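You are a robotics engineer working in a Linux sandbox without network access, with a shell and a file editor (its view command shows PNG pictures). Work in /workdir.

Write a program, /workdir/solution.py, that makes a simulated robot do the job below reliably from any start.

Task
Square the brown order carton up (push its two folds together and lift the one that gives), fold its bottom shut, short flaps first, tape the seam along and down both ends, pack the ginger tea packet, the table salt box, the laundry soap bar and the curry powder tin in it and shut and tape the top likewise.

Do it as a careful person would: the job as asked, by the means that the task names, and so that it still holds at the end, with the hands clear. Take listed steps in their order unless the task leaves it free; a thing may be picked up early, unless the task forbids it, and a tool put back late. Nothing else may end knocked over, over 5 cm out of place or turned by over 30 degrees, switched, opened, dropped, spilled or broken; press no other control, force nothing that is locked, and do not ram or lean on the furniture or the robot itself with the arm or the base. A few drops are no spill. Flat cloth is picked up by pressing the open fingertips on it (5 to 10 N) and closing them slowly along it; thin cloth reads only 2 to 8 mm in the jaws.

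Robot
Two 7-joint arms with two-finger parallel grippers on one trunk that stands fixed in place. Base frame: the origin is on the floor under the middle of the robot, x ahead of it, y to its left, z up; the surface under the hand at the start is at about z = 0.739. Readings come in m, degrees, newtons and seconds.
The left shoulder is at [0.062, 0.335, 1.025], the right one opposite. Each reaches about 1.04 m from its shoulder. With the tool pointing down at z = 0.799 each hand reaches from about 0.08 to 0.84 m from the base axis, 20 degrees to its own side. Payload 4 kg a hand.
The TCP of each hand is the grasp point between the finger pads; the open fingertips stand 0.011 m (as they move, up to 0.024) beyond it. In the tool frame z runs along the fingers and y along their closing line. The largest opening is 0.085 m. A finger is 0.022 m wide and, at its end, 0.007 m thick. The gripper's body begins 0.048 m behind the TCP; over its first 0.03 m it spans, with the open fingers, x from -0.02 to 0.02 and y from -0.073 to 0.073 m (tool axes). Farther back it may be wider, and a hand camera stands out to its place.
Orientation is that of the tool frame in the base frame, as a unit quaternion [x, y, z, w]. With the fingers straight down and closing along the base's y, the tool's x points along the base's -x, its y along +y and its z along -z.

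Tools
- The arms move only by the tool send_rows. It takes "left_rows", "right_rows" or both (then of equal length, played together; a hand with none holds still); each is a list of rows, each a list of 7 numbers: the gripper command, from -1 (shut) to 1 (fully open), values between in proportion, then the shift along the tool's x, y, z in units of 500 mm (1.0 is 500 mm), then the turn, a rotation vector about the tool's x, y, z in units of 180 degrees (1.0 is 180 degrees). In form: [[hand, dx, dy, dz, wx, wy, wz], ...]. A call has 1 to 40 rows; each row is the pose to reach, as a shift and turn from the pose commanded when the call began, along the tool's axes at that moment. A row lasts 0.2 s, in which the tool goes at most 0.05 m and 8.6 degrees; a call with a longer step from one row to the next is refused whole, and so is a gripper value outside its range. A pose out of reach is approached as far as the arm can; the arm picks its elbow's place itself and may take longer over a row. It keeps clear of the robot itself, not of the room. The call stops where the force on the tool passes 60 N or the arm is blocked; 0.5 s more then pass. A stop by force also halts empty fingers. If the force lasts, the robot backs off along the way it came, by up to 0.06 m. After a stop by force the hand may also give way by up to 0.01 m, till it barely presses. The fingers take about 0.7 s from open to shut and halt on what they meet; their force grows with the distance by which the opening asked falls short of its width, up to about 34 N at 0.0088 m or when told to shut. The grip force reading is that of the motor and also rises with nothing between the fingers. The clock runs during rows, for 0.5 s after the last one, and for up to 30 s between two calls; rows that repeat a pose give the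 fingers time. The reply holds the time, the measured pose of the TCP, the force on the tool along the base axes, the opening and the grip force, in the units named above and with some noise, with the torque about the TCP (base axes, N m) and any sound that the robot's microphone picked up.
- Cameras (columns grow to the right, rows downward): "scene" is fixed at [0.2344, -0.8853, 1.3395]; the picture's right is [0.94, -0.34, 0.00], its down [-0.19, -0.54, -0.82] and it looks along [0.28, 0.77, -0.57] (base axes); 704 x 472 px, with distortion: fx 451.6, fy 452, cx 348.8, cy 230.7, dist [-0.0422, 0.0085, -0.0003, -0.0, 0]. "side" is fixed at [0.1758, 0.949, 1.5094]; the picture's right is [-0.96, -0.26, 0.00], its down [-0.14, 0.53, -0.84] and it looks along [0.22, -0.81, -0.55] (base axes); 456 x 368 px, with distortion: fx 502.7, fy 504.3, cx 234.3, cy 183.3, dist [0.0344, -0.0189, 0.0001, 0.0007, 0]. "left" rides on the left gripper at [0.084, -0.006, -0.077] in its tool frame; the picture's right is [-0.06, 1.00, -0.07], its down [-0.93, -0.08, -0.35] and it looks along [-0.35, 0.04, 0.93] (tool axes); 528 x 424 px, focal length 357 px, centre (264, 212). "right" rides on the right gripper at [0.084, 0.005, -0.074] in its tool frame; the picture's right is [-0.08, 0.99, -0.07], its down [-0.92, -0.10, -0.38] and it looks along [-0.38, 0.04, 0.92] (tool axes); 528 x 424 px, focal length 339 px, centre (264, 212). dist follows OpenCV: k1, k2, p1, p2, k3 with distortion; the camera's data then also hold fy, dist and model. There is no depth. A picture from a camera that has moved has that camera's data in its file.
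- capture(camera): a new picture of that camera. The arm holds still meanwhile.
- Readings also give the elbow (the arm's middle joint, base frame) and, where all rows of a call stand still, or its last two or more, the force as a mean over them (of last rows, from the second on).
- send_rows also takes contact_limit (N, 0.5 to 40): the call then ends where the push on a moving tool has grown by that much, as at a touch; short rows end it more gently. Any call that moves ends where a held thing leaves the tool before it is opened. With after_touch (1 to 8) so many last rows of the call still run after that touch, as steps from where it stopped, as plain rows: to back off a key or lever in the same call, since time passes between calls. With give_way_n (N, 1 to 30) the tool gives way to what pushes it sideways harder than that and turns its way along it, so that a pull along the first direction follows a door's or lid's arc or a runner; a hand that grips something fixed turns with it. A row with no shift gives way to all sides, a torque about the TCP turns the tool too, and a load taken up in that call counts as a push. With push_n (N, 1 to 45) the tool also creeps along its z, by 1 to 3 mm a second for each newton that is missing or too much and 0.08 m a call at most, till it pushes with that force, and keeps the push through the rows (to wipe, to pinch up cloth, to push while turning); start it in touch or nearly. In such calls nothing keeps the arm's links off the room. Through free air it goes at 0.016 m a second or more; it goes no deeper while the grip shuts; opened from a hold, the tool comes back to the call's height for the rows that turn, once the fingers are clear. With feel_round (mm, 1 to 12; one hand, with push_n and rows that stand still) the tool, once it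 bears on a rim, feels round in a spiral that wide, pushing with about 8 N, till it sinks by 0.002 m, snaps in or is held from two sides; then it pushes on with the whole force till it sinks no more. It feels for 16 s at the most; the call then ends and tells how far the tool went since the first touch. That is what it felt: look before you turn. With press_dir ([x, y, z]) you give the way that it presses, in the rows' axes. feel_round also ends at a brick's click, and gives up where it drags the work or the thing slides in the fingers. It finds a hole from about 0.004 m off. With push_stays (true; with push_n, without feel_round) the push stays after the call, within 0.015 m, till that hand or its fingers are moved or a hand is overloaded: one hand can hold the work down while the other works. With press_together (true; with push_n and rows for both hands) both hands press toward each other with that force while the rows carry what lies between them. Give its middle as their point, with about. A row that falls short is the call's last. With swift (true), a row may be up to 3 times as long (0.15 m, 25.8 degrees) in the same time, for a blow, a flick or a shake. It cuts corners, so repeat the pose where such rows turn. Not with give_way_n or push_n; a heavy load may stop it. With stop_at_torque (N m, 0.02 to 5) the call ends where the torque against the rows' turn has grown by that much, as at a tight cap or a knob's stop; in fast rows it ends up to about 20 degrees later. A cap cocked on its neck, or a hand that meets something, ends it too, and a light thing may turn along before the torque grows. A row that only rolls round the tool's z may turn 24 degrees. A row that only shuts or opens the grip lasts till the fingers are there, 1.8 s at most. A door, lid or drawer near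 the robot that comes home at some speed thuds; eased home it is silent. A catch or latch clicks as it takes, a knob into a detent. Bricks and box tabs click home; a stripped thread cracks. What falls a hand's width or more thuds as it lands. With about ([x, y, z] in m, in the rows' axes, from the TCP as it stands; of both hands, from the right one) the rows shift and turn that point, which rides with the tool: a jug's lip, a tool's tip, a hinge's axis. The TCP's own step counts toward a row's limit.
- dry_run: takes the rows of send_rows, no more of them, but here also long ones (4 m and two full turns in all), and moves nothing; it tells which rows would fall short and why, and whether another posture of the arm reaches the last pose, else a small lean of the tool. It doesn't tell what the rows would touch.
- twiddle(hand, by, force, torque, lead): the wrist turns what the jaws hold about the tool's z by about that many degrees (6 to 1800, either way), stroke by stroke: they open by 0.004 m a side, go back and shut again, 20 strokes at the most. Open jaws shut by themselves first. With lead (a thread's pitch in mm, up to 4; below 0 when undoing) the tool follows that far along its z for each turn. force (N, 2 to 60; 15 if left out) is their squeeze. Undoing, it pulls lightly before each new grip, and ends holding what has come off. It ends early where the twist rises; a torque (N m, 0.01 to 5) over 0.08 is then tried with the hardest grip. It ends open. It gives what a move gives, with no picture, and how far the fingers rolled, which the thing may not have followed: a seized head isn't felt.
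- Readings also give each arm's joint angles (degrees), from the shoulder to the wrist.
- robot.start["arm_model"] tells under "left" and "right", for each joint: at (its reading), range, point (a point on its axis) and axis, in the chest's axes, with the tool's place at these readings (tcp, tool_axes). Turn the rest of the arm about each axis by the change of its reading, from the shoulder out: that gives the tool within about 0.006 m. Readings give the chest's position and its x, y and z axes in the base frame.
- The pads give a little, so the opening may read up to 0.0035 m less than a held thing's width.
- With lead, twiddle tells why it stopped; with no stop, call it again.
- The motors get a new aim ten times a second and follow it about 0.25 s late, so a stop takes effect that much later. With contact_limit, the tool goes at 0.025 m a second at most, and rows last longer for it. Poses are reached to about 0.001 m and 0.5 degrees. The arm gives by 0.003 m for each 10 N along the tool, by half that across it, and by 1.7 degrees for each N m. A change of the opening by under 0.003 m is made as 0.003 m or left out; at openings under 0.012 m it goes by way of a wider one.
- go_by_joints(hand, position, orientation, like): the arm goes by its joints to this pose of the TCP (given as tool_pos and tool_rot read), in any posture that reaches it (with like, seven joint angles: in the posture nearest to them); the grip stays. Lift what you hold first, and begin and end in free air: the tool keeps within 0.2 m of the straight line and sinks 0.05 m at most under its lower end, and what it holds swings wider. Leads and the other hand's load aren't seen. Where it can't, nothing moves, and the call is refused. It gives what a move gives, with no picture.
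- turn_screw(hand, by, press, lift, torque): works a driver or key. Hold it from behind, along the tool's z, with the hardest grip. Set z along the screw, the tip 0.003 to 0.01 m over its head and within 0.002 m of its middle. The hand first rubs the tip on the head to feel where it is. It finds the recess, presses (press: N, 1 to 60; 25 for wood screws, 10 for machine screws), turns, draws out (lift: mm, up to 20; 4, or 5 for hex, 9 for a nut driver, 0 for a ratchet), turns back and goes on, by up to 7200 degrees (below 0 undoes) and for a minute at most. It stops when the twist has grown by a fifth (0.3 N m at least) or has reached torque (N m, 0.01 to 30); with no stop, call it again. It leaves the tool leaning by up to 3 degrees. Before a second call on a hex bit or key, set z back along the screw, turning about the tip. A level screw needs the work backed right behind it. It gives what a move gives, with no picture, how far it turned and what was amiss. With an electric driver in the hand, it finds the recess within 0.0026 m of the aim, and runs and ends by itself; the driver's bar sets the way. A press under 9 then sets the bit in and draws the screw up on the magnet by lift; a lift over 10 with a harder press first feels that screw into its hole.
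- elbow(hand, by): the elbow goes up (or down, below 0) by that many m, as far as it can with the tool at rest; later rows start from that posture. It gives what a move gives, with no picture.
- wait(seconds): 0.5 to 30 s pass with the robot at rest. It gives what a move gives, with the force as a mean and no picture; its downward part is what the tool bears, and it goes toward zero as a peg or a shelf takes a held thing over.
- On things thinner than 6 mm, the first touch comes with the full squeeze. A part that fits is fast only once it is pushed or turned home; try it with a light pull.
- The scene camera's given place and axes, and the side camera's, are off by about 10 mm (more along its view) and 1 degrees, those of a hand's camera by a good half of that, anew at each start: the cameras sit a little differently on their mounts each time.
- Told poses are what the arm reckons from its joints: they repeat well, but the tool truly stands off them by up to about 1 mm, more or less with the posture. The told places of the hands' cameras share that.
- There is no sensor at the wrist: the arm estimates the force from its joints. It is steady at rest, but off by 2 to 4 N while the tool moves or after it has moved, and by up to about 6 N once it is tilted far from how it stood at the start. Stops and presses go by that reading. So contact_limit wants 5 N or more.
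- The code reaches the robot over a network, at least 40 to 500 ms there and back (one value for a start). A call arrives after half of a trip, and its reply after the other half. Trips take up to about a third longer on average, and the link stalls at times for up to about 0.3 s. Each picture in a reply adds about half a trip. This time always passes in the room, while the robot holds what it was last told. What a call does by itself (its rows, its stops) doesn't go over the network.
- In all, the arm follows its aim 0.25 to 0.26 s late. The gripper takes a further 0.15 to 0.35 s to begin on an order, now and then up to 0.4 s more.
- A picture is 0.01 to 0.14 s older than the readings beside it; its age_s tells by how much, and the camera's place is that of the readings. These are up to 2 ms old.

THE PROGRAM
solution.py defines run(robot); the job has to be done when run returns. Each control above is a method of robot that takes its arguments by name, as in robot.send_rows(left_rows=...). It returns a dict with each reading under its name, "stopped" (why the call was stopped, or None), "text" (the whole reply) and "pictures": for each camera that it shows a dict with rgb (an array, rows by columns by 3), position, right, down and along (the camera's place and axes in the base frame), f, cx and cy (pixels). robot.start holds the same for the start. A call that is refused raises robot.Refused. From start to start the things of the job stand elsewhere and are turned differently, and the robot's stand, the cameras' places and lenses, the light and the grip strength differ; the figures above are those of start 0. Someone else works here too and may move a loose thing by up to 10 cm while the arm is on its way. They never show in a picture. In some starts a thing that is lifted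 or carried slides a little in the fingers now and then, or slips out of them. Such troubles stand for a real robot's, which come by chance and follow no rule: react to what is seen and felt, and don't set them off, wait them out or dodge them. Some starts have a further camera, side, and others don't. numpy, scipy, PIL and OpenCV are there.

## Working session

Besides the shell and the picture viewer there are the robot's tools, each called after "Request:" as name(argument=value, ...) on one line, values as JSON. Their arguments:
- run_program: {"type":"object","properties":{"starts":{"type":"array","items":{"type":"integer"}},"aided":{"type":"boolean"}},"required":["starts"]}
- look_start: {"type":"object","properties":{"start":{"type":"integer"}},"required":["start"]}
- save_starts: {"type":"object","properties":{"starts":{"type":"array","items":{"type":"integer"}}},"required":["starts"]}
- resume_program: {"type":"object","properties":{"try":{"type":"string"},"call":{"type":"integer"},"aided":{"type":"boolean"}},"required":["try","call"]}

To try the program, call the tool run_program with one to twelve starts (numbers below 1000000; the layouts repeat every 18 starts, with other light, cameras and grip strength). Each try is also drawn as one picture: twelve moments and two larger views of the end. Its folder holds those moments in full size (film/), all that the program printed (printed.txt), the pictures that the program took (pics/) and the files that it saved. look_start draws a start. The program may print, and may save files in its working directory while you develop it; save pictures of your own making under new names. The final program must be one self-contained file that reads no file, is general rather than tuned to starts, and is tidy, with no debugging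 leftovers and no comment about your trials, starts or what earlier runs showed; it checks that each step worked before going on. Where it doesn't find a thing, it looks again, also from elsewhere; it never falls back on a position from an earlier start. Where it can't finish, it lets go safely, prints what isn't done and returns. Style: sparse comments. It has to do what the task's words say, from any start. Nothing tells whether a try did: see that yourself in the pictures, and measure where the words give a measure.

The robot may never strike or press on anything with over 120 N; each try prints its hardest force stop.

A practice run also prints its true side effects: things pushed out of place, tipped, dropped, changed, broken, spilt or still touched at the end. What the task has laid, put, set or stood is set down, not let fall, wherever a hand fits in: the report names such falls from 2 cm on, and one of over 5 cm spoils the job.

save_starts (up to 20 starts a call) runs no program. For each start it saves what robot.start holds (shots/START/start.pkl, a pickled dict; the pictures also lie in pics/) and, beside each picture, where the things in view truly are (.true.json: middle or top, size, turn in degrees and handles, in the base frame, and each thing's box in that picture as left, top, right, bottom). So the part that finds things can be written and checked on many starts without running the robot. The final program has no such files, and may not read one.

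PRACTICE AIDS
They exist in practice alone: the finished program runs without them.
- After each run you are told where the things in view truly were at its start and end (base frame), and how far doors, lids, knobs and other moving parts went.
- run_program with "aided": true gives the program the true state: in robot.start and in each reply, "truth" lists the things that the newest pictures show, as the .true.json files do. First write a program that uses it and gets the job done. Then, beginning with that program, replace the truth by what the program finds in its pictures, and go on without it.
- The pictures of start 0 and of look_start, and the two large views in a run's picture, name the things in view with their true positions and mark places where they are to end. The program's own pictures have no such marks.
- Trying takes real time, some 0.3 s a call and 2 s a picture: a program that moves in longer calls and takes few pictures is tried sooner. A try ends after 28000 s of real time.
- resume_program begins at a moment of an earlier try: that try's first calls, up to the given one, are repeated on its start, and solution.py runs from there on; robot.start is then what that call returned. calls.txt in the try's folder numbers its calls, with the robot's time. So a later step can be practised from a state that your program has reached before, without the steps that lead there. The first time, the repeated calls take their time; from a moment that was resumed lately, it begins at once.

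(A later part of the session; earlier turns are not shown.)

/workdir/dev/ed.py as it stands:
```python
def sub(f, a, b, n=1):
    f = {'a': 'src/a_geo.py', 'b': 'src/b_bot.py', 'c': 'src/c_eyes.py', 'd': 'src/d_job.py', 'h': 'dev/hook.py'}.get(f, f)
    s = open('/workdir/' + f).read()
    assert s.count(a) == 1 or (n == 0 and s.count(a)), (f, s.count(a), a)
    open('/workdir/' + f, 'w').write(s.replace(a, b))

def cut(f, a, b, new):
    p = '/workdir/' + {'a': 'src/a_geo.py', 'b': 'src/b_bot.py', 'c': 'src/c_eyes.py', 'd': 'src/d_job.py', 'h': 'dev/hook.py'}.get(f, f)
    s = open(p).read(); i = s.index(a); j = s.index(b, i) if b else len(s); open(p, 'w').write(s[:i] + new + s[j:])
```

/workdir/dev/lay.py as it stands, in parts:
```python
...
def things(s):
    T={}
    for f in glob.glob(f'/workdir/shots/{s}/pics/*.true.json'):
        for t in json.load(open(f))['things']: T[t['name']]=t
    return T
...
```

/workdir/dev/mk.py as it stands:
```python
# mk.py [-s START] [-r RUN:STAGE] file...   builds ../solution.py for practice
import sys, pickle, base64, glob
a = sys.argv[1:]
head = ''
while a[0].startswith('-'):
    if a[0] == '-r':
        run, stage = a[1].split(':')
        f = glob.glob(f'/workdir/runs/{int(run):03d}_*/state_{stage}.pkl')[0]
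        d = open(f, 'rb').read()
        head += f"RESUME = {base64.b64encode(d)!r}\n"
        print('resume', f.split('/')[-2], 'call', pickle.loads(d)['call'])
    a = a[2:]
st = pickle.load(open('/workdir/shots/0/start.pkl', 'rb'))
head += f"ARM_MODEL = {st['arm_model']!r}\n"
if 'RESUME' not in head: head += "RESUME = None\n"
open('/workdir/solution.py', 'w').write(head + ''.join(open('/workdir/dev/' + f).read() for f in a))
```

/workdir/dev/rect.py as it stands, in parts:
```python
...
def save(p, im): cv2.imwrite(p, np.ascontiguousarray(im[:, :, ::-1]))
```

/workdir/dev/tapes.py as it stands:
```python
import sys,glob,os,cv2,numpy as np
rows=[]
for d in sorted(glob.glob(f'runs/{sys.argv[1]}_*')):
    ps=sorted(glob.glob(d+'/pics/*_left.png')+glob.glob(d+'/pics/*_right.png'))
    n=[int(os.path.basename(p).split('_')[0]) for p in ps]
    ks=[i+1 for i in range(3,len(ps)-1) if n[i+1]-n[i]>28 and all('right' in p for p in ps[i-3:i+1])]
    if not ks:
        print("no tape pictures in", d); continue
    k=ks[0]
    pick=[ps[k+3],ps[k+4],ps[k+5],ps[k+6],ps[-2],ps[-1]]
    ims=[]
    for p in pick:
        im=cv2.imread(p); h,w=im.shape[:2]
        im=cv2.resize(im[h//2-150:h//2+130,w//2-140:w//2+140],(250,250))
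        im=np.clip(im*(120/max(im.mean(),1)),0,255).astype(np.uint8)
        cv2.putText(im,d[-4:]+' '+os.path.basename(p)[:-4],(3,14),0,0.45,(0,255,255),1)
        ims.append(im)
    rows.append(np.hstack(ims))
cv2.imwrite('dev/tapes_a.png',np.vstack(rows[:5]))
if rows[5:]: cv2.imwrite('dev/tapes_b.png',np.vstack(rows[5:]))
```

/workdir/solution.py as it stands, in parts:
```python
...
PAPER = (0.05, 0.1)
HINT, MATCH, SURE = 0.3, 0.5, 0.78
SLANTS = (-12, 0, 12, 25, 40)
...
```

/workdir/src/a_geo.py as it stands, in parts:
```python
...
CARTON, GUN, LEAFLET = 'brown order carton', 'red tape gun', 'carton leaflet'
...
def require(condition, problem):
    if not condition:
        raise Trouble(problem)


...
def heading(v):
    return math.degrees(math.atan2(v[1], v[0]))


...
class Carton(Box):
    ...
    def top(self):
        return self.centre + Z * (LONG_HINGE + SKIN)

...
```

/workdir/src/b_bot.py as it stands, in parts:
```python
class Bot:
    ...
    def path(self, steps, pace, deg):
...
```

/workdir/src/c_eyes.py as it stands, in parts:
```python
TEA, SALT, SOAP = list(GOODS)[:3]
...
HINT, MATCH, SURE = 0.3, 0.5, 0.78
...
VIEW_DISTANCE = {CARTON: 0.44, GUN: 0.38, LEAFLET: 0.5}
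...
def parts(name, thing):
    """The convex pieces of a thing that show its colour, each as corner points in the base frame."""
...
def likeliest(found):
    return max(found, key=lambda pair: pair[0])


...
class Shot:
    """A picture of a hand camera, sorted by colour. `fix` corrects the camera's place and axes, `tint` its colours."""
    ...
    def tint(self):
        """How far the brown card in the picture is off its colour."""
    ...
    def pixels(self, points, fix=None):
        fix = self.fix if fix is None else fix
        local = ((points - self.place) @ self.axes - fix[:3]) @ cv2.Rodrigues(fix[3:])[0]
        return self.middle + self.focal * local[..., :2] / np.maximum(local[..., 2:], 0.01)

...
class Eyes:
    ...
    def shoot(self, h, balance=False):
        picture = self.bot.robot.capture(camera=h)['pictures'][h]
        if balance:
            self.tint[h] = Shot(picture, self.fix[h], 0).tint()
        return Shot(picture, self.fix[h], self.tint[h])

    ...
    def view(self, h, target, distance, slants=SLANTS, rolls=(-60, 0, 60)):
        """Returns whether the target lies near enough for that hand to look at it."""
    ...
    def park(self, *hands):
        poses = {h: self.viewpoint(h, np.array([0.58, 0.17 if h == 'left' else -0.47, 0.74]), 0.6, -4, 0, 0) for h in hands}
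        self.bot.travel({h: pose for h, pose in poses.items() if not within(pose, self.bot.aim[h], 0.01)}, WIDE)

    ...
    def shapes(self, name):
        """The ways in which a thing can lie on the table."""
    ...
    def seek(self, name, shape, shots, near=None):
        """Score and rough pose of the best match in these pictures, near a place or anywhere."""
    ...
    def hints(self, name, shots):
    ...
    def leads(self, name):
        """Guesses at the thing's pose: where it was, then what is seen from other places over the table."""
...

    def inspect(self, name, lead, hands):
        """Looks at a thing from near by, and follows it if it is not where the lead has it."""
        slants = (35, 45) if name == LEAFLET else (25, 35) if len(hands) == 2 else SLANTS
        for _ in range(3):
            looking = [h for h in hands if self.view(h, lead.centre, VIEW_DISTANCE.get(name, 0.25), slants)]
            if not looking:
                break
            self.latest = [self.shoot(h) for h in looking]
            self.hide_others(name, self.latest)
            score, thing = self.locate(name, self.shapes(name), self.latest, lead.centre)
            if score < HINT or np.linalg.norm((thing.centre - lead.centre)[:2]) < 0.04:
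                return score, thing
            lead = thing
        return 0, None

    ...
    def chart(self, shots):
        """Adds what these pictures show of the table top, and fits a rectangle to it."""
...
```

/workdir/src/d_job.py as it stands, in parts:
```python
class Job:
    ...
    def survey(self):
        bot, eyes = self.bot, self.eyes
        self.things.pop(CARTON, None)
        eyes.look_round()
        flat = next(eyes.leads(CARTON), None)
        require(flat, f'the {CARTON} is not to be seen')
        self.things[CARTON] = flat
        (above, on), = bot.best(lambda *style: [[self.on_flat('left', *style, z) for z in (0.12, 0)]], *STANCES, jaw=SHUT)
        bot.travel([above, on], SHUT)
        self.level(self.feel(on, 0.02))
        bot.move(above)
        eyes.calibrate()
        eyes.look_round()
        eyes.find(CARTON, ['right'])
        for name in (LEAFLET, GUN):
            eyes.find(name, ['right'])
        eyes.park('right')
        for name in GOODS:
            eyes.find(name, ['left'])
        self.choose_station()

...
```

```bash
cd /workdir && cat > dev/first.py <<'EOF'
# first carton guess from the first two overview pictures of all unaided runs
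import glob, json, os, re, sys, types
import numpy as np
from PIL import Image
src = sys.argv[1] if len(sys.argv) > 1 else 'src'
exec(''.join(open(f'{src}/{f}').read() for f in ['a_geo.py', 'b_bot.py', 'c_eyes.py', 'd_job.py']))
np.set_printoptions(precision=3, suppress=True)
def load(f):
    d = json.load(open(f[:-4] + '.json')); d['rgb'] = np.array(Image.open(f).convert('RGB')); return d
def true(s):
    T = {}
    for f in glob.glob(f'shots/{s % 18}/**/*.true.json', recursive=True):
        t = json.load(open(f)); t = t['things'] if isinstance(t, dict) else t
        T.update({a['name']: a for a in t})
    c = T[CARTON]; y = np.radians(c['yaw'])
    return np.array(c['centre'][:2]) + 0.075 * np.array([np.cos(y), np.sin(y)])
def eyes_for(r):
    fs = [f for f in sorted(glob.glob(r + '/pics/*.png')) if '/000' not in f][:2]
    e = Eyes.__new__(Eyes); e.bot = types.SimpleNamespace(table=0.74); e.things = {}; e.otherwise = []; e.seen = np.float32(0)
    shots = []
    for f in fs:
        p = load(f); shots.append(Shot(p, np.zeros(6), Shot(p, np.zeros(6), 0).tint()))
    e.chart(shots)
    return e, shots
if __name__ == '__main__':
    out = []
    for r in sorted(sum((glob.glob(f'runs/{k}_*') for k in ('075', '083', '084', '087', '090', '096', '101')), [])):
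        s = int(r.split('start')[1]); e, shots = eyes_for(r)
        each = [e.seek(CARTON, e.shapes(CARTON)[0], [sh]) for sh in shots]
        t = next(e.hints(CARTON, shots), None)
        err = np.linalg.norm(t.centre[:2] - true(s)) if t else 9
        out.append((err, s, [(round(float(a), 2), round(float(np.linalg.norm(b.centre[:2] - true(s))), 2)) for a, b in each], t and t.centre, t and round(heading(t.R[:, 2])), true(s)))
    for o in sorted(out, key=lambda o: -o[0])[:10]: print(round(o[0], 3), *o[1:])
    print(len(out), np.median([o[0] for o in out]))
EOF
python3 dev/first.py
```

```text
0.074 3075 [(0.48, 0.72), (0.52, 0.07)] [ 0.302 -0.315  0.746] 54 [ 0.347 -0.257]
0.024 3073 [(0.73, 0.02), (0.72, 0.0)] [ 0.522 -0.079  0.746] 26 [ 0.514 -0.101]
0.019 3063 [(0.5, 0.84), (0.88, 0.02)] [ 0.537 -0.32   0.746] 32 [ 0.555 -0.315]
0.017 3021 [(0.63, 0.81), (0.79, 0.02)] [ 0.33  -0.254  0.746] 4 [ 0.347 -0.257]
0.016 3023 [(0.88, 0.02), (0.58, 0.03)] [ 0.55  -0.076  0.746] 20 [ 0.539 -0.064]
0.015 3025 [(0.71, 0.02), (0.6, 0.01)] [ 0.381 -0.203  0.746] -18 [ 0.37  -0.192]
0.015 3033 [(0.55, 0.73), (0.89, 0.01)] [ 0.488 -0.306  0.746] -14 [ 0.48  -0.319]
0.014 3081 [(0.45, 0.87), (0.87, 0.01)] [ 0.548 -0.327  0.746] 32 [ 0.555 -0.315]
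0.014 3069 [(0.58, 0.79), (0.87, 0.01)] [ 0.494 -0.32   0.746] -14 [ 0.48  -0.319]
0.013 3019 [(0.73, 0.01), (0.65, 0.04)] [ 0.516 -0.113  0.746] 24 [ 0.514 -0.101]
63 0.007826231587830084
```

```bash
cd /workdir && python3 - <<'EOF'
import sys; sys.argv=['x']; sys.path.insert(0,'dev')
from first import *
e,shots=eyes_for('runs/101_start3075')
ims=[]
for f,sh in zip(('005_left','006_right'),shots):
    p=load(f'runs/101_start3075/pics/{f}.png'); s0=Shot(p,np.zeros(6),0); print('tint',s0.tint())
    y,x=(250,480) if 'left' in f else (340,220)
    print('card hue',np.median(s0.hue[y-15:y+15,x-15:x+15].reshape(-1,2),0), 'light',s0.light[y,x], 'table',np.median(s0.hue[170:200,330:360].reshape(-1,2),0))
    im=np.zeros((*sh.light.shape,3),np.uint8)
    for k,c in {CARTON:(200,160,100),'table':(0,90,120),GUN:(255,0,0),SALT:(255,255,255),SOAP:(255,255,0),TEA:(255,120,0)}.items(): im[sh.masks[k]]=c
    sc,t=e.seek(CARTON,e.shapes(CARTON)[0],[sh])
    for q in parts(CARTON,t): cv2.polylines(im,[cv2.convexHull(sh.pixels(q).astype(np.int32))],True,(0,255,0))
    ims.append(im)
Image.fromarray(np.hstack(ims)).resize((880,354)).save('dev/m.png')
print(e.top.centre,e.top.half,heading(e.top.R[:,0]))
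EOF
```

```text
tint [-0.033  0.047]
card hue [0.199 0.368] light 4.875996 table [-0.338  0.007]
tint [0.031 0.065]
card hue [0.265 0.393] light 4.8475375 table [-0.185  0.104]
[ 0.538 -0.288  0.74 ] [0.323 0.61  1.   ] -8.0
```

View /workdir/dev/m.png

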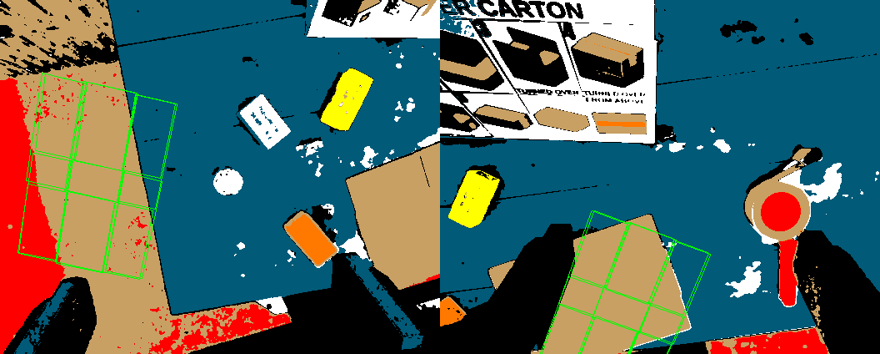

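```bash
cd /workdir && cat > /tmp/e.py <<'EOF'
exec(open('dev/ed.py').read())
sub('c', '''    def inspect(self, name, lead, hands):''', '''    def glance(self, name):
        """Rough pose of a thing, from a picture that has all of it. This needs no calibration."""
        score, thing = HINT, None
        for lead in self.leads(name):
            self.park('right')
            self.view('left', lead.centre, VIEW_DISTANCE[name])
            shots = [self.shoot('left', balance=True)]
            score, thing = likeliest([(score, thing), self.seek(name, self.shapes(name)[0], shots, lead.centre)])
            if score > MATCH:
                break
        require(thing, f'the {name} is not to be seen')
        self.things[name] = thing

    def inspect(self, name, lead, hands):''')
sub('d', '''        flat = next(eyes.leads(CARTON), None)
        require(flat, f'the {CARTON} is not to be seen')
        self.things[CARTON] = flat
''', '''        eyes.glance(CARTON)
''')
EOF
python3 /tmp/e.py; python3 - <<'EOF'
import sys; sys.argv=['x']; sys.path.insert(0,'dev')
from first import *
out=[]
for r in sorted(sum((glob.glob(f'runs/{k}_*') for k in ('083', '084', '087', '090', '096', '101')), [])):
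    s=int(r.split('start')[1])
    if s==3075: continue
    f=[f for f in sorted(glob.glob(r+'/pics/*.png')) if '/000' not in f][4]
    e,_=eyes_for(r); p=load(f); sh=Shot(p,np.zeros(6),Shot(p,np.zeros(6),0).tint())
    sc,t=e.seek(CARTON,e.shapes(CARTON)[0],[sh],np.r_[true(s)+[0.05,0.05],0.74])
    out.append((round(float(sc),2),round(float(np.linalg.norm(t.centre[:2]-true(s))),3),s))
print(sorted(out)[:6], max(o[1] for o in out))
EOF
```

```text
[(0.81, 0.001, 3024), (0.82, 0.015, 3070), (0.82, 0.016, 3065), (0.83, 0.001, 3072), (0.83, 0.008, 3021), (0.84, 0.007, 3018)] 0.016
```

```bash
cd /workdir && python3 - <<'EOF'
exec(open('dev/ed.py').read())
sub('c', '''shots, lead.centre)])
            if score > MATCH:''', '''shots, lead.centre)])
            if score > WHOLE:''')
sub('c', 'HINT, MATCH, SURE = 0.3, 0.5, 0.78', 'HINT, MATCH, WHOLE, SURE = 0.3, 0.5, 0.7, 0.78')
EOF
./mk.py -f && python3 dev/lint.py; awk 'length>128' solution.py | wc -l; cp solution.py keep/final_v7.py; rm -rf keep/src_v7; cp -r src keep/src_v7; python3 dev/tapes.py 101 | tail -3
```

```text
0
no tape pictures in runs/101_start3075
```

Request:
run_program(starts=[3075,3084,3085,3086,3087,3088,3089,3090,3091,3092,3093])

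```text
start 3075: the program ran to its end; ended at 1317 s after 526 calls; force stops 0; side effects: none; picture: runs/102_start3075/film.png
truly, at the start (base frame, m): brown order carton middle [0.342, -0.182, 0.741], turned -86.0 degrees; ginger tea packet middle [0.374, 0.031, 0.757], turned -156.0 degrees; brown order carton inside top [0.298, -0.185, 0.817], turned -86.0 degrees; table salt box middle [0.616, 0.056, 0.759], turned -158.0 degrees; laundry soap bar middle [0.609, -0.103, 0.756], turned 138.0 degrees; curry powder tin middle [0.531, 0.152, 0.76], turned 163.0 degrees; brown order carton back top flap middle [0.441, -0.326, 0.75], turned to 0.0 degrees (shut 90.0, open 0.0); brown order carton right top flap middle [0.439, -0.356, 0.743], turned to -0.0 degrees (shut 90.0, open 0.0); brown order carton back wall middle [0.353, -0.332, 0.75], turned to 178.0 degrees (shut 90.0, open 0.0); brown order carton right wall middle [0.355, -0.362, 0.743], turned to 2.0 degrees (shut 90.0, open 0.0); brown order carton front top flap middle [0.431, -0.176, 0.741], turned to 0.0 degrees (shut 90.0, open 0.0); brown order carton left top flap middle [0.425, -0.147, 0.747], turned to 0.0 degrees (shut 90.0, open 0.0); brown order carton back bottom flap middle [0.264, -0.338, 0.75], turned to 0.0 degrees (shut 90.0, open 0.0); brown order carton right bottom flap middle [0.27, -0.368, 0.743], turned to -0.0 degrees (shut 90.0, open 0.0); carton leaflet middle [0.774, -0.296, 0.872], turned -107.0 degrees; brown order carton left wall middle [0.34, -0.152, 0.747], turned to 2.0 degrees (shut 90.0, open 0.0)
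truly, at the end (base frame, m): brown order carton middle [0.477, -0.06, 0.791], turned 14.0 degrees; ginger tea packet middle [0.461, -0.145, 0.764], turned 104.0 degrees; brown order carton inside top [0.495, -0.134, 0.747], turned 14.0 degrees; table salt box middle [0.458, -0.145, 0.802], turned -77.0 degrees; laundry soap bar middle [0.534, -0.127, 0.763], turned 103.0 degrees; curry powder tin middle [0.534, -0.126, 0.801], turned 167.0 degrees; brown order carton back top flap middle [0.507, -0.171, 0.842], turned to 90.2 degrees (shut 90.0, open 0.0); brown order carton left top flap middle [0.43, -0.149, 0.838], turned to 90.0 degrees (shut 90.0, open 0.0); brown order carton front top flap middle [0.486, -0.097, 0.842], turned to 90.3 degrees (shut 90.0, open 0.0); brown order carton right top flap middle [0.564, -0.118, 0.838], turned to 90.0 degrees (shut 90.0, open 0.0); brown order carton back wall middle [0.516, -0.208, 0.791], turned to 91.1 degrees (shut 90.0, open 0.0); brown order carton left wall middle [0.393, -0.159, 0.791], turned to 88.9 degrees (shut 90.0, open 0.0); brown order carton right wall middle [0.601, -0.109, 0.791], turned to 88.9 degrees (shut 90.0, open 0.0); brown order carton left bottom flap middle [0.43, -0.149, 0.744], turned to 89.7 degrees (shut 90.0, open 0.0); brown order carton back bottom flap middle [0.507, -0.171, 0.741], turned to 90.0 degrees (shut 90.0, open 0.0); brown order carton front bottom flap middle [0.486, -0.097, 0.741], turned to 90.0 degrees (shut 90.0, open 0.0)
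truly, parts that move: brown order carton back top flap turns from 90 (shut) to 0 (open) degrees: 0 at the start, -80.2 to 90.3 on the way, 90.2 at the end; brown order carton right top flap turns from 90 (shut) to 0 (open) degrees: -0 at the start, -1.5 to 94.6 on the way, 90 at the end; brown order carton back wall turns from 90 (shut) to 0 (open) degrees: 178 at the start, 47.8 to 178 on the way, 91.1 at the end; brown order carton right wall turns from 90 (shut) to 0 (open) degrees: 2 at the start, 2 to 132.2 on the way, 88.9 at the end; brown order carton front top flap turns from 90 (shut) to 0 (open) degrees: 0 at the start, -78 to 90.6 on the way, 90.3 at the end; brown order carton left top flap turns from 90 (shut) to 0 (open) degrees: 0 at the start, -2.4 to 99.2 on the way, 90 at the end; brown order carton back bottom flap turns from 90 (shut) to 0 (open) degrees: 0 at the start, 0 to 90.3 on the way, 90 at the end; brown order carton right bottom flap turns from 90 (shut) to 0 (open) degrees: -0 at the start, -0.2 to 94.1 on the way, 89.7 at the end
The carton is packed and sealed.

start 3084: the program ran to its end; ended at 1235 s after 527 calls; force stops 0; side effects: none; picture: runs/102_start3084/film.png
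truly, at the start (base frame, m): brown order carton middle [0.42, -0.046, 0.745], turned -95.0 degrees; ginger tea packet middle [0.264, 0.173, 0.761], turned 92.0 degrees; brown order carton inside top [0.375, -0.042, 0.822], turned -95.0 degrees; table salt box middle [0.597, 0.105, 0.763], turned -129.0 degrees; laundry soap bar middle [0.379, 0.14, 0.76], turned -148.0 degrees; curry powder tin middle [0.613, 0.211, 0.764], turned 2.0 degrees; brown order carton back wall middle [0.407, -0.196, 0.754], turned to 178.0 degrees (shut 90.0, open 0.0); brown order carton back top flap middle [0.495, -0.203, 0.754], turned to 0.0 degrees (shut 90.0, open 0.0); brown order carton right wall middle [0.404, -0.226, 0.747], turned to 2.0 degrees (shut 90.0, open 0.0); brown order carton right top flap middle [0.489, -0.233, 0.747], turned to -0.0 degrees (shut 90.0, open 0.0); brown order carton back bottom flap middle [0.318, -0.188, 0.754], turned to 0.0 degrees (shut 90.0, open 0.0); brown order carton left wall middle [0.422, -0.016, 0.751], turned to 2.0 degrees (shut 90.0, open 0.0); brown order carton front top flap middle [0.508, -0.054, 0.745], turned to 0.0 degrees (shut 90.0, open 0.0); brown order carton left top flap middle [0.507, -0.024, 0.751], turned to 0.0 degrees (shut 90.0, open 0.0); brown order carton right bottom flap middle [0.319, -0.218, 0.747], turned to -0.0 degrees (shut 90.0, open 0.0); brown order carton front bottom flap middle [0.331, -0.039, 0.745], turned to 0.0 degrees (shut 90.0, open 0.0)
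truly, at the end (base frame, m): brown order carton middle [0.482, -0.073, 0.795], turned 14.0 degrees; ginger tea packet middle [0.466, -0.157, 0.768], turned 104.0 degrees; brown order carton inside top [0.5, -0.148, 0.751], turned 14.0 degrees; table salt box middle [0.465, -0.156, 0.806], turned 104.0 degrees; laundry soap bar middle [0.538, -0.137, 0.767], turned 104.0 degrees; curry powder tin middle [0.54, -0.137, 0.805], turned -14.0 degrees; brown order carton front top flap middle [0.491, -0.11, 0.846], turned to 90.3 degrees (shut 90.0, open 0.0); brown order carton back top flap middle [0.513, -0.184, 0.846], turned to 90.3 degrees (shut 90.0, open 0.0); brown order carton left top flap middle [0.435, -0.163, 0.842], turned to 90.0 degrees (shut 90.0, open 0.0); brown order carton right top flap middle [0.569, -0.131, 0.842], turned to 90.0 degrees (shut 90.0, open 0.0); brown order carton back wall middle [0.522, -0.222, 0.795], turned to 91.2 degrees (shut 90.0, open 0.0); brown order carton left wall middle [0.398, -0.173, 0.795], turned to 88.8 degrees (shut 90.0, open 0.0); brown order carton right wall middle [0.606, -0.122, 0.795], turned to 88.8 degrees (shut 90.0, open 0.0); red tape gun middle [0.479, -0.49, 0.772], turned -16.0 degrees; brown order carton front bottom flap middle [0.491, -0.11, 0.745], turned to 90.0 degrees (shut 90.0, open 0.0); brown order carton left bottom flap middle [0.435, -0.163, 0.749], turned to 89.7 degrees (shut 90.0, open 0.0)
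truly, parts that move: brown order carton back wall turns from 90 (shut) to 0 (open) degrees: 178 at the start, 46.5 to 178 on the way, 91.2 at the end; brown order carton back top flap turns from 90 (shut) to 0 (open) degrees: 0 at the start, -78.8 to 90.3 on the way, 90.3 at the end; brown order carton right wall turns from 90 (shut) to 0 (open) degrees: 2 at the start, 2 to 133.5 on the way, 88.8 at the end; brown order carton right top flap turns from 90 (shut) to 0 (open) degrees: -0 at the start, -1.9 to 94.9 on the way, 90 at the end; brown order carton back bottom flap turns from 90 (shut) to 0 (open) degrees: 0 at the start, 0 to 90.3 on the way, 90 at the end; brown order carton left wall turns from 90 (shut) to 0 (open) degrees: 2 at the start, 2 to 133.5 on the way, 88.8 at the end; brown order carton front top flap turns from 90 (shut) to 0 (open) degrees: 0 at the start, -79.3 to 90.6 on the way, 90.3 at the end; brown order carton left top flap turns from 90 (shut) to 0 (open) degrees: 0 at the start, -1.5 to 94.9 on the way, 90 at the end
The carton is packed and sealed.

start 3085: the program ran to its end; ended at 1457 s after 610 calls; force stops 0; side effects: none; picture: runs/102_start3085/film.png
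truly, at the start (base frame, m): brown order carton middle [0.705, -0.191, 0.746], turned -84.0 degrees; ginger tea packet middle [0.674, 0.065, 0.762], turned -55.0 degrees; brown order carton inside top [0.66, -0.195, 0.823], turned -84.0 degrees; table salt box middle [0.537, -0.019, 0.764], turned 150.0 degrees; laundry soap bar middle [0.547, 0.211, 0.761], turned 70.0 degrees; curry powder tin middle [0.438, -0.111, 0.765], turned 37.0 degrees; brown order carton left bottom flap middle [0.617, -0.169, 0.753], turned to 0.0 degrees (shut 90.0, open 0.0); brown order carton front bottom flap middle [0.616, -0.2, 0.746], turned to 0.0 degrees (shut 90.0, open 0.0); brown order carton back bottom flap middle [0.631, -0.349, 0.755], turned to 0.0 degrees (shut 90.0, open 0.0); brown order carton right bottom flap middle [0.638, -0.378, 0.749], turned to -0.0 degrees (shut 90.0, open 0.0); brown order carton left wall middle [0.702, -0.161, 0.753], turned to 2.0 degrees (shut 90.0, open 0.0); brown order carton back wall middle [0.719, -0.34, 0.755], turned to 178.0 degrees (shut 90.0, open 0.0); brown order carton right wall middle [0.722, -0.37, 0.749], turned to 2.0 degrees (shut 90.0, open 0.0); brown order carton left top flap middle [0.786, -0.153, 0.753], turned to 0.0 degrees (shut 90.0, open 0.0); brown order carton front top flap middle [0.793, -0.182, 0.746], turned to 0.0 degrees (shut 90.0, open 0.0); brown order carton back top flap middle [0.808, -0.331, 0.755], turned to 0.0 degrees (shut 90.0, open 0.0)
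truly, at the end (base frame, m): brown order carton middle [0.488, -0.059, 0.797], turned 13.0 degrees; ginger tea packet middle [0.471, -0.144, 0.769], turned -76.0 degrees; brown order carton inside top [0.505, -0.133, 0.752], turned 13.0 degrees; table salt box middle [0.47, -0.143, 0.807], turned 103.0 degrees; laundry soap bar middle [0.545, -0.127, 0.768], turned 103.0 degrees; curry powder tin middle [0.545, -0.127, 0.806], turned 20.0 degrees; brown order carton back top flap middle [0.517, -0.17, 0.847], turned to 90.3 degrees (shut 90.0, open 0.0); brown order carton front top flap middle [0.497, -0.096, 0.847], turned to 90.3 degrees (shut 90.0, open 0.0); brown order carton left top flap middle [0.44, -0.148, 0.844], turned to 90.0 degrees (shut 90.0, open 0.0); brown order carton right top flap middle [0.574, -0.118, 0.844], turned to 90.0 degrees (shut 90.0, open 0.0); brown order carton back wall middle [0.526, -0.208, 0.797], turned to 91.2 degrees (shut 90.0, open 0.0); brown order carton left wall middle [0.403, -0.158, 0.797], turned to 88.8 degrees (shut 90.0, open 0.0); brown order carton right wall middle [0.611, -0.109, 0.797], turned to 88.8 degrees (shut 90.0, open 0.0); brown order carton front bottom flap middle [0.497, -0.096, 0.746], turned to 90.0 degrees (shut 90.0, open 0.0); brown order carton back bottom flap middle [0.517, -0.17, 0.746], turned to 90.0 degrees (shut 90.0, open 0.0); brown order carton left bottom flap middle [0.44, -0.148, 0.75], turned to 89.7 degrees (shut 90.0, open 0.0)
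truly, parts that move: brown order carton left bottom flap turns from 90 (shut) to 0 (open) degrees: 0 at the start, -0.2 to 93.9 on the way, 89.7 at the end; brown order carton front bottom flap turns from 90 (shut) to 0 (open) degrees: 0 at the start, 0 to 90.5 on the way, 90 at the end; brown order carton back bottom flap turns from 90 (shut) to 0 (open) degrees: 0 at the start, 0 to 90.3 on the way, 90 at the end; brown order carton right bottom flap turns from 90 (shut) to 0 (open) degrees: -0 at the start, -0.1 to 94.4 on the way, 89.7 at the end; brown order carton left wall turns from 90 (shut) to 0 (open) degrees: 2 at the start, 2 to 132.9 on the way, 88.8 at the end; brown order carton back wall turns from 90 (shut) to 0 (open) degrees: 178 at the start, 47.1 to 178 on the way, 91.2 at the end; brown order carton right wall turns from 90 (shut) to 0 (open) degrees: 2 at the start, 2 to 132.9 on the way, 88.8 at the end; brown order carton left top flap turns from 90 (shut) to 0 (open) degrees: 0 at the start, -1.7 to 96.1 on the way, 90 at the end
Setback: the fingers missed the curry powder tin
Setback: the right hand lost what it held
The carton is packed and sealed.

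start 3086: the program ran to its end; ended at 1320 s after 503 calls; force stops 0; side effects: none; picture: runs/102_start3086/film.png
truly, at the start (base frame, m): brown order carton middle [0.471, -0.194, 0.747], turned -66.0 degrees; ginger tea packet middle [0.487, 0.012, 0.763], turned 109.0 degrees; brown order carton inside top [0.43, -0.213, 0.824], turned -66.0 degrees; table salt box middle [0.426, 0.14, 0.765], turned -106.0 degrees; laundry soap bar middle [0.63, 0.007, 0.762], turned 17.0 degrees; curry powder tin middle [0.548, 0.213, 0.766], turned 111.0 degrees; brown order carton left wall middle [0.458, -0.167, 0.754], turned to 2.0 degrees (shut 90.0, open 0.0); brown order carton back wall middle [0.532, -0.331, 0.756], turned to 178.0 degrees (shut 90.0, open 0.0); brown order carton left bottom flap middle [0.381, -0.202, 0.754], turned to 0.0 degrees (shut 90.0, open 0.0); brown order carton left top flap middle [0.536, -0.132, 0.754], turned to 0.0 degrees (shut 90.0, open 0.0); brown order carton front bottom flap middle [0.39, -0.231, 0.747], turned to 0.0 degrees (shut 90.0, open 0.0); brown order carton front top flap middle [0.552, -0.158, 0.747], turned to 0.0 degrees (shut 90.0, open 0.0); brown order carton back bottom flap middle [0.451, -0.367, 0.756], turned to 0.0 degrees (shut 90.0, open 0.0); brown order carton back top flap middle [0.613, -0.294, 0.756], turned to 0.0 degrees (shut 90.0, open 0.0); carton leaflet middle [0.817, -0.277, 0.878], turned -85.0 degrees
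truly, at the end (base frame, m): brown order carton middle [0.481, -0.059, 0.798], turned 14.0 degrees; ginger tea packet middle [0.463, -0.144, 0.811], turned 104.0 degrees; brown order carton inside top [0.499, -0.133, 0.753], turned 14.0 degrees; table salt box middle [0.464, -0.144, 0.773], turned -76.0 degrees; laundry soap bar middle [0.537, -0.125, 0.77], turned -76.0 degrees; curry powder tin middle [0.539, -0.126, 0.808], turned 115.0 degrees; brown order carton front top flap middle [0.49, -0.096, 0.848], turned to 90.3 degrees (shut 90.0, open 0.0); brown order carton back top flap middle [0.51, -0.171, 0.848], turned to 90.3 degrees (shut 90.0, open 0.0); brown order carton left top flap middle [0.433, -0.15, 0.845], turned to 90.0 degrees (shut 90.0, open 0.0); brown order carton right top flap middle [0.566, -0.117, 0.845], turned to 90.0 degrees (shut 90.0, open 0.0); brown order carton back wall middle [0.519, -0.208, 0.798], turned to 90.4 degrees (shut 90.0, open 0.0); brown order carton left wall middle [0.396, -0.16, 0.798], turned to 89.6 degrees (shut 90.0, open 0.0); brown order carton right wall middle [0.603, -0.108, 0.798], turned to 89.6 degrees (shut 90.0, open 0.0); brown order carton front bottom flap middle [0.49, -0.096, 0.747], turned to 90.0 degrees (shut 90.0, open 0.0); brown order carton back bottom flap middle [0.51, -0.171, 0.747], turned to 90.0 degrees (shut 90.0, open 0.0); brown order carton left bottom flap middle [0.433, -0.15, 0.751], turned to 89.7 degrees (shut 90.0, open 0.0)
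truly, parts that move: brown order carton left wall turns from 90 (shut) to 0 (open) degrees: 2 at the start, 2 to 133.4 on the way, 89.6 at the end; brown order carton back wall turns from 90 (shut) to 0 (open) degrees: 178 at the start, 46.6 to 178 on the way, 90.4 at the end; brown order carton left bottom flap turns from 90 (shut) to 0 (open) degrees: 0 at the start, -0.4 to 93.9 on the way, 89.7 at the end; brown order carton left top flap turns from 90 (shut) to 0 (open) degrees: 0 at the start, -1 to 97.4 on the way, 90 at the end; brown order carton front bottom flap turns from 90 (shut) to 0 (open) degrees: 0 at the start, 0 to 90.6 on the way, 90 at the end; brown order carton front top flap turns from 90 (shut) to 0 (open) degrees: 0 at the start, -78.3 to 90.7 on the way, 90.3 at the end; brown order carton back bottom flap turns from 90 (shut) to 0 (open) degrees: 0 at the start, 0 to 90.3 on the way, 90 at the end; brown order carton back top flap turns from 90 (shut) to 0 (open) degrees: 0 at the start, -79.9 to 90.3 on the way, 90.3 at the end
The carton is packed and sealed.

start 3087: the program ran to its end; ended at 1257 s after 531 calls; force stops 0; side effects: none; picture: runs/102_start3087/film.png
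truly, at the start (base frame, m): brown order carton middle [0.498, -0.246, 0.74], turned -104.0 degrees; ginger tea packet middle [0.623, -0.049, 0.756], turned -38.0 degrees; brown order carton inside top [0.455, -0.235, 0.816], turned -104.0 degrees; table salt box middle [0.452, 0.037, 0.758], turned -21.0 degrees; laundry soap bar middle [0.382, -0.066, 0.755], turned 120.0 degrees; curry powder tin middle [0.626, 0.094, 0.759], turned 11.0 degrees; brown order carton back wall middle [0.463, -0.392, 0.749], turned to 178.0 degrees (shut 90.0, open 0.0); brown order carton back top flap middle [0.549, -0.413, 0.749], turned to 0.0 degrees (shut 90.0, open 0.0); brown order carton back bottom flap middle [0.376, -0.371, 0.749], turned to 0.0 degrees (shut 90.0, open 0.0); brown order carton left wall middle [0.506, -0.217, 0.746], turned to 2.0 degrees (shut 90.0, open 0.0); brown order carton front top flap middle [0.585, -0.267, 0.74], turned to 0.0 degrees (shut 90.0, open 0.0); brown order carton front bottom flap middle [0.412, -0.225, 0.74], turned to 0.0 degrees (shut 90.0, open 0.0); brown order carton left top flap middle [0.588, -0.237, 0.746], turned to 0.0 degrees (shut 90.0, open 0.0); brown order carton left bottom flap middle [0.423, -0.197, 0.746], turned to 0.0 degrees (shut 90.0, open 0.0); carton leaflet middle [0.773, -0.388, 0.87], turned -115.0 degrees; red tape gun middle [0.448, -0.65, 0.767], turned -39.0 degrees
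truly, at the end (base frame, m): brown order carton middle [0.488, -0.102, 0.79], turned 19.0 degrees; ginger tea packet middle [0.477, -0.189, 0.803], turned -71.0 degrees; brown order carton inside top [0.513, -0.175, 0.746], turned 19.0 degrees; table salt box middle [0.479, -0.188, 0.765], turned -71.0 degrees; laundry soap bar middle [0.55, -0.163, 0.762], turned 109.0 degrees; curry powder tin middle [0.55, -0.163, 0.8], turned -61.0 degrees; brown order carton left top flap middle [0.449, -0.197, 0.837], turned to 90.0 degrees (shut 90.0, open 0.0); brown order carton front top flap middle [0.501, -0.138, 0.841], turned to 90.3 degrees (shut 90.0, open 0.0); brown order carton back top flap middle [0.526, -0.211, 0.841], turned to 90.3 degrees (shut 90.0, open 0.0); brown order carton right top flap middle [0.578, -0.152, 0.837], turned to 90.0 degrees (shut 90.0, open 0.0); brown order carton left wall middle [0.413, -0.21, 0.79], turned to 89.9 degrees (shut 90.0, open 0.0); brown order carton back wall middle [0.539, -0.247, 0.79], turned to 90.1 degrees (shut 90.0, open 0.0); brown order carton right wall middle [0.615, -0.14, 0.79], turned to 89.9 degrees (shut 90.0, open 0.0); brown order carton left bottom flap middle [0.449, -0.197, 0.743], turned to 89.7 degrees (shut 90.0, open 0.0); brown order carton front bottom flap middle [0.501, -0.138, 0.74], turned to 90.0 degrees (shut 90.0, open 0.0); brown order carton back bottom flap middle [0.526, -0.211, 0.74], turned to 90.0 degrees (shut 90.0, open 0.0)
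truly, parts that move: brown order carton back wall turns from 90 (shut) to 0 (open) degrees: 178 at the start, 47.1 to 178 on the way, 90.1 at the end; brown order carton back top flap turns from 90 (shut) to 0 (open) degrees: 0 at the start, -75.7 to 90.3 on the way, 90.3 at the end; brown order carton back bottom flap turns from 90 (shut) to 0 (open) degrees: 0 at the start, 0 to 90.3 on the way, 90 at the end; brown order carton left wall turns from 90 (shut) to 0 (open) degrees: 2 at the start, 2 to 132.9 on the way, 89.9 at the end; brown order carton front top flap turns from 90 (shut) to 0 (open) degrees: 0 at the start, -76.3 to 90.7 on the way, 90.3 at the end; brown order carton front bottom flap turns from 90 (shut) to 0 (open) degrees: 0 at the start, -0.8 to 90.6 on the way, 90 at the end; brown order carton left top flap turns from 90 (shut) to 0 (open) degrees: 0 at the start, -1.6 to 95.6 on the way, 90 at the end; brown order carton left bottom flap turns from 90 (shut) to 0 (open) degrees: 0 at the start, -0.3 to 94.1 on the way, 89.7 at the end
The carton is packed and sealed.

start 3088: the program ran to its end; ended at 1259 s after 530 calls; force stops 0; side effects: none; picture: runs/102_start3088/film.png
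truly, at the start (base frame, m): brown order carton middle [0.577, -0.194, 0.734], turned -108.0 degrees; ginger tea packet middle [0.495, 0.044, 0.75], turned -67.0 degrees; brown order carton inside top [0.534, -0.18, 0.81], turned -108.0 degrees; table salt box middle [0.65, -0.022, 0.752], turned 139.0 degrees; laundry soap bar middle [0.52, 0.163, 0.749], turned 40.0 degrees; curry powder tin middle [0.666, 0.051, 0.753], turned 44.0 degrees; brown order carton back bottom flap middle [0.446, -0.309, 0.743], turned to 0.0 degrees (shut 90.0, open 0.0); brown order carton front bottom flap middle [0.492, -0.166, 0.734], turned to 0.0 degrees (shut 90.0, open 0.0); brown order carton left bottom flap middle [0.505, -0.139, 0.74], turned to 0.0 degrees (shut 90.0, open 0.0); brown order carton back wall middle [0.53, -0.337, 0.743], turned to 178.0 degrees (shut 90.0, open 0.0); brown order carton left wall middle [0.586, -0.165, 0.74], turned to 2.0 degrees (shut 90.0, open 0.0); brown order carton right bottom flap middle [0.44, -0.339, 0.736], turned to -0.0 degrees (shut 90.0, open 0.0); brown order carton right wall middle [0.521, -0.365, 0.736], turned to 2.0 degrees (shut 90.0, open 0.0); brown order carton back top flap middle [0.614, -0.364, 0.743], turned to 0.0 degrees (shut 90.0, open 0.0); brown order carton left top flap middle [0.667, -0.192, 0.74], turned to 0.0 degrees (shut 90.0, open 0.0); brown order carton front top flap middle [0.661, -0.222, 0.734], turned to 0.0 degrees (shut 90.0, open 0.0)
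truly, at the end (base frame, m): brown order carton middle [0.471, -0.03, 0.784], turned 14.0 degrees; ginger tea packet middle [0.454, -0.113, 0.757], turned -76.0 degrees; brown order carton inside top [0.489, -0.105, 0.74], turned 14.0 degrees; table salt box middle [0.453, -0.115, 0.795], turned 104.0 degrees; laundry soap bar middle [0.527, -0.096, 0.756], turned -76.0 degrees; curry powder tin middle [0.528, -0.095, 0.794], turned -13.0 degrees; brown order carton front top flap middle [0.48, -0.068, 0.835], turned to 90.3 degrees (shut 90.0, open 0.0); brown order carton back top flap middle [0.501, -0.142, 0.835], turned to 90.3 degrees (shut 90.0, open 0.0); brown order carton left top flap middle [0.424, -0.121, 0.831], turned to 90.0 degrees (shut 90.0, open 0.0); brown order carton right top flap middle [0.557, -0.089, 0.831], turned to 90.0 degrees (shut 90.0, open 0.0); brown order carton back wall middle [0.511, -0.179, 0.784], turned to 91.2 degrees (shut 90.0, open 0.0); brown order carton left wall middle [0.387, -0.131, 0.784], turned to 88.8 degrees (shut 90.0, open 0.0); brown order carton right wall middle [0.594, -0.079, 0.784], turned to 88.8 degrees (shut 90.0, open 0.0); brown order carton left bottom flap middle [0.424, -0.121, 0.737], turned to 89.7 degrees (shut 90.0, open 0.0); brown order carton back bottom flap middle [0.501, -0.142, 0.734], turned to 90.0 degrees (shut 90.0, open 0.0); brown order carton front bottom flap middle [0.48, -0.068, 0.734], turned to 90.0 degrees (shut 90.0, open 0.0)
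truly, parts that move: brown order carton back bottom flap turns from 90 (shut) to 0 (open) degrees: 0 at the start, 0 to 90.3 on the way, 90 at the end; brown order carton front bottom flap turns from 90 (shut) to 0 (open) degrees: 0 at the start, 0 to 90.5 on the way, 90 at the end; brown order carton left bottom flap turns from 90 (shut) to 0 (open) degrees: 0 at the start, 0 to 94.2 on the way, 89.7 at the end; brown order carton back wall turns from 90 (shut) to 0 (open) degrees: 178 at the start, 46.7 to 178 on the way, 91.2 at the end; brown order carton left wall turns from 90 (shut) to 0 (open) degrees: 2 at the start, 2 to 133.3 on the way, 88.8 at the end; brown order carton right bottom flap turns from 90 (shut) to 0 (open) degrees: -0 at the start, -0.2 to 95 on the way, 89.7 at the end; brown order carton right wall turns from 90 (shut) to 0 (open) degrees: 2 at the start, 2 to 133.3 on the way, 88.8 at the end; brown order carton back top flap turns from 90 (shut) to 0 (open) degrees: 0 at the start, -78.3 to 90.3 on the way, 90.3 at the end
The carton is packed and sealed.

start 3089: the program ran to its end; ended at 1278 s after 523 calls; force stops 0; side effects: none; picture: runs/102_start3089/film.png
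truly, at the start (base frame, m): brown order carton middle [0.49, -0.207, 0.75], turned -96.0 degrees; ginger tea packet middle [0.584, 0.015, 0.766], turned -77.0 degrees; brown order carton inside top [0.446, -0.202, 0.827], turned -96.0 degrees; table salt box middle [0.495, 0.212, 0.768], turned -65.0 degrees; laundry soap bar middle [0.476, 0.084, 0.765], turned 134.0 degrees; curry powder tin middle [0.657, -0.037, 0.769], turned 33.0 degrees; brown order carton back wall middle [0.474, -0.356, 0.759], turned to 178.0 degrees (shut 90.0, open 0.0); brown order carton left wall middle [0.493, -0.177, 0.757], turned to 2.0 degrees (shut 90.0, open 0.0); brown order carton back bottom flap middle [0.385, -0.347, 0.759], turned to 0.0 degrees (shut 90.0, open 0.0); brown order carton front bottom flap middle [0.402, -0.197, 0.75], turned to 0.0 degrees (shut 90.0, open 0.0); brown order carton left bottom flap middle [0.409, -0.168, 0.757], turned to 0.0 degrees (shut 90.0, open 0.0); brown order carton back top flap middle [0.562, -0.366, 0.759], turned to 0.0 degrees (shut 90.0, open 0.0); brown order carton right wall middle [0.47, -0.386, 0.753], turned to 2.0 degrees (shut 90.0, open 0.0); brown order carton left top flap middle [0.578, -0.186, 0.757], turned to 0.0 degrees (shut 90.0, open 0.0); brown order carton front top flap middle [0.578, -0.217, 0.75], turned to 0.0 degrees (shut 90.0, open 0.0); brown order carton right bottom flap middle [0.386, -0.377, 0.753], turned to -0.0 degrees (shut 90.0, open 0.0)
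truly, at the end (base frame, m): brown order carton middle [0.48, -0.063, 0.801], turned 12.0 degrees; ginger tea packet middle [0.463, -0.148, 0.773], turned -78.0 degrees; brown order carton inside top [0.496, -0.138, 0.756], turned 12.0 degrees; table salt box middle [0.462, -0.147, 0.811], turned -78.0 degrees; laundry soap bar middle [0.536, -0.132, 0.772], turned 102.0 degrees; curry powder tin middle [0.538, -0.13, 0.81], turned 60.0 degrees; brown order carton front top flap middle [0.488, -0.101, 0.851], turned to 90.3 degrees (shut 90.0, open 0.0); brown order carton back top flap middle [0.51, -0.175, 0.851], turned to 90.3 degrees (shut 90.0, open 0.0); brown order carton left top flap middle [0.432, -0.15, 0.848], turned to 90.0 degrees (shut 90.0, open 0.0); brown order carton right top flap middle [0.567, -0.125, 0.848], turned to 90.0 degrees (shut 90.0, open 0.0); brown order carton back wall middle [0.518, -0.212, 0.801], turned to 92.4 degrees (shut 90.0, open 0.0); brown order carton left wall middle [0.395, -0.16, 0.801], turned to 87.6 degrees (shut 90.0, open 0.0); brown order carton right wall middle [0.604, -0.116, 0.801], turned to 87.6 degrees (shut 90.0, open 0.0); brown order carton left bottom flap middle [0.432, -0.15, 0.754], turned to 89.7 degrees (shut 90.0, open 0.0); brown order carton back bottom flap middle [0.51, -0.175, 0.75], turned to 90.0 degrees (shut 90.0, open 0.0); brown order carton front bottom flap middle [0.488, -0.101, 0.75], turned to 90.0 degrees (shut 90.0, open 0.0)
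truly, parts that move: brown order carton back wall turns from 90 (shut) to 0 (open) degrees: 178 at the start, 47 to 178 on the way, 92.4 at the end; brown order carton left wall turns from 90 (shut) to 0 (open) degrees: 2 at the start, 2 to 133 on the way, 87.6 at the end; brown order carton back bottom flap turns from 90 (shut) to 0 (open) degrees: 0 at the start, 0 to 90.3 on the way, 90 at the end; brown order carton front bottom flap turns from 90 (shut) to 0 (open) degrees: 0 at the start, 0 to 90.5 on the way, 90 at the end; brown order carton left bottom flap turns from 90 (shut) to 0 (open) degrees: 0 at the start, -0.4 to 95.6 on the way, 89.7 at the end; brown order carton back top flap turns from 90 (shut) to 0 (open) degrees: 0 at the start, -79.5 to 90.3 on the way, 90.3 at the end; brown order carton right wall turns from 90 (shut) to 0 (open) degrees: 2 at the start, 2 to 133 on the way, 87.6 at the end; brown order carton left top flap turns from 90 (shut) to 0 (open) degrees: 0 at the start, -1.2 to 96.6 on the way, 90 at the end
The carton is packed and sealed.

start 3090: the program ran to its end; ended at 1353 s after 584 calls; force stops 0; side effects: none; picture: runs/102_start3090/film.png
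truly, at the start (base frame, m): brown order carton middle [0.43, -0.141, 0.733], turned -69.0 degrees; ginger tea packet middle [0.566, 0.252, 0.749], turned -18.0 degrees; brown order carton inside top [0.389, -0.157, 0.81], turned -69.0 degrees; table salt box middle [0.403, 0.092, 0.751], turned 91.0 degrees; laundry soap bar middle [0.556, 0.138, 0.748], turned -176.0 degrees; curry powder tin middle [0.449, 0.232, 0.752], turned -64.0 degrees; brown order carton back wall middle [0.484, -0.281, 0.742], turned to 178.0 degrees (shut 90.0, open 0.0); brown order carton back top flap middle [0.567, -0.248, 0.742], turned to 0.0 degrees (shut 90.0, open 0.0); brown order carton back bottom flap middle [0.402, -0.313, 0.742], turned to 0.0 degrees (shut 90.0, open 0.0); brown order carton front top flap middle [0.513, -0.109, 0.733], turned to 0.0 degrees (shut 90.0, open 0.0); brown order carton left wall middle [0.419, -0.113, 0.74], turned to 2.0 degrees (shut 90.0, open 0.0); brown order carton left top flap middle [0.498, -0.082, 0.74], turned to 0.0 degrees (shut 90.0, open 0.0); brown order carton front bottom flap middle [0.347, -0.173, 0.733], turned to 0.0 degrees (shut 90.0, open 0.0); brown order carton left bottom flap middle [0.34, -0.144, 0.74], turned to 0.0 degrees (shut 90.0, open 0.0); red tape gun middle [0.622, -0.464, 0.76], turned -26.0 degrees; carton leaflet middle [0.826, -0.069, 0.864], turned -95.0 degrees
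truly, at the end (base frame, m): brown order carton middle [0.462, 0.004, 0.784], turned 20.0 degrees; ginger tea packet middle [0.454, -0.082, 0.756], turned -70.0 degrees; brown order carton inside top [0.489, -0.068, 0.739], turned 20.0 degrees; table salt box middle [0.453, -0.083, 0.794], turned 110.0 degrees; laundry soap bar middle [0.524, -0.056, 0.755], turned 110.0 degrees; curry powder tin middle [0.526, -0.055, 0.793], turned -39.0 degrees; brown order carton front top flap middle [0.476, -0.032, 0.834], turned to 90.3 degrees (shut 90.0, open 0.0); brown order carton back top flap middle [0.502, -0.104, 0.834], turned to 90.2 degrees (shut 90.0, open 0.0); brown order carton left top flap middle [0.424, -0.092, 0.831], turned to 90.0 degrees (shut 90.0, open 0.0); brown order carton right top flap middle [0.553, -0.044, 0.831], turned to 90.0 degrees (shut 90.0, open 0.0); brown order carton back wall middle [0.515, -0.14, 0.784], turned to 89.9 degrees (shut 90.0, open 0.0); brown order carton left wall middle [0.389, -0.105, 0.784], turned to 90.1 degrees (shut 90.0, open 0.0); brown order carton right wall middle [0.589, -0.031, 0.784], turned to 90.1 degrees (shut 90.0, open 0.0); brown order carton left bottom flap middle [0.424, -0.092, 0.737], turned to 89.7 degrees (shut 90.0, open 0.0); brown order carton back bottom flap middle [0.502, -0.104, 0.733], turned to 90.0 degrees (shut 90.0, open 0.0); brown order carton front bottom flap middle [0.476, -0.032, 0.733], turned to 90.0 degrees (shut 90.0, open 0.0)
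truly, parts that move: brown order carton back wall turns from 90 (shut) to 0 (open) degrees: 178 at the start, 45 to 178 on the way, 89.9 at the end; brown order carton back top flap turns from 90 (shut) to 0 (open) degrees: 0 at the start, -79.4 to 90.3 on the way, 90.2 at the end; brown order carton back bottom flap turns from 90 (shut) to 0 (open) degrees: 0 at the start, 0 to 90.3 on the way, 90 at the end; brown order carton front top flap turns from 90 (shut) to 0 (open) degrees: 0 at the start, -78.3 to 90.7 on the way, 90.3 at the end; brown order carton left wall turns from 90 (shut) to 0 (open) degrees: 2 at the start, 2 to 135 on the way, 90.1 at the end; brown order carton left top flap turns from 90 (shut) to 0 (open) degrees: 0 at the start, -1.6 to 95.1 on the way, 90 at the end; brown order carton front bottom flap turns from 90 (shut) to 0 (open) degrees: 0 at the start, 0 to 90.6 on the way, 90 at the end; brown order carton left bottom flap turns from 90 (shut) to 0 (open) degrees: 0 at the start, -0.2 to 94 on the way, 89.7 at the end
The carton is packed and sealed.

start 3091: the program ran to its end; ended at 1317 s after 552 calls; force stops 0; side effects: none; picture: runs/102_start3091/film.png
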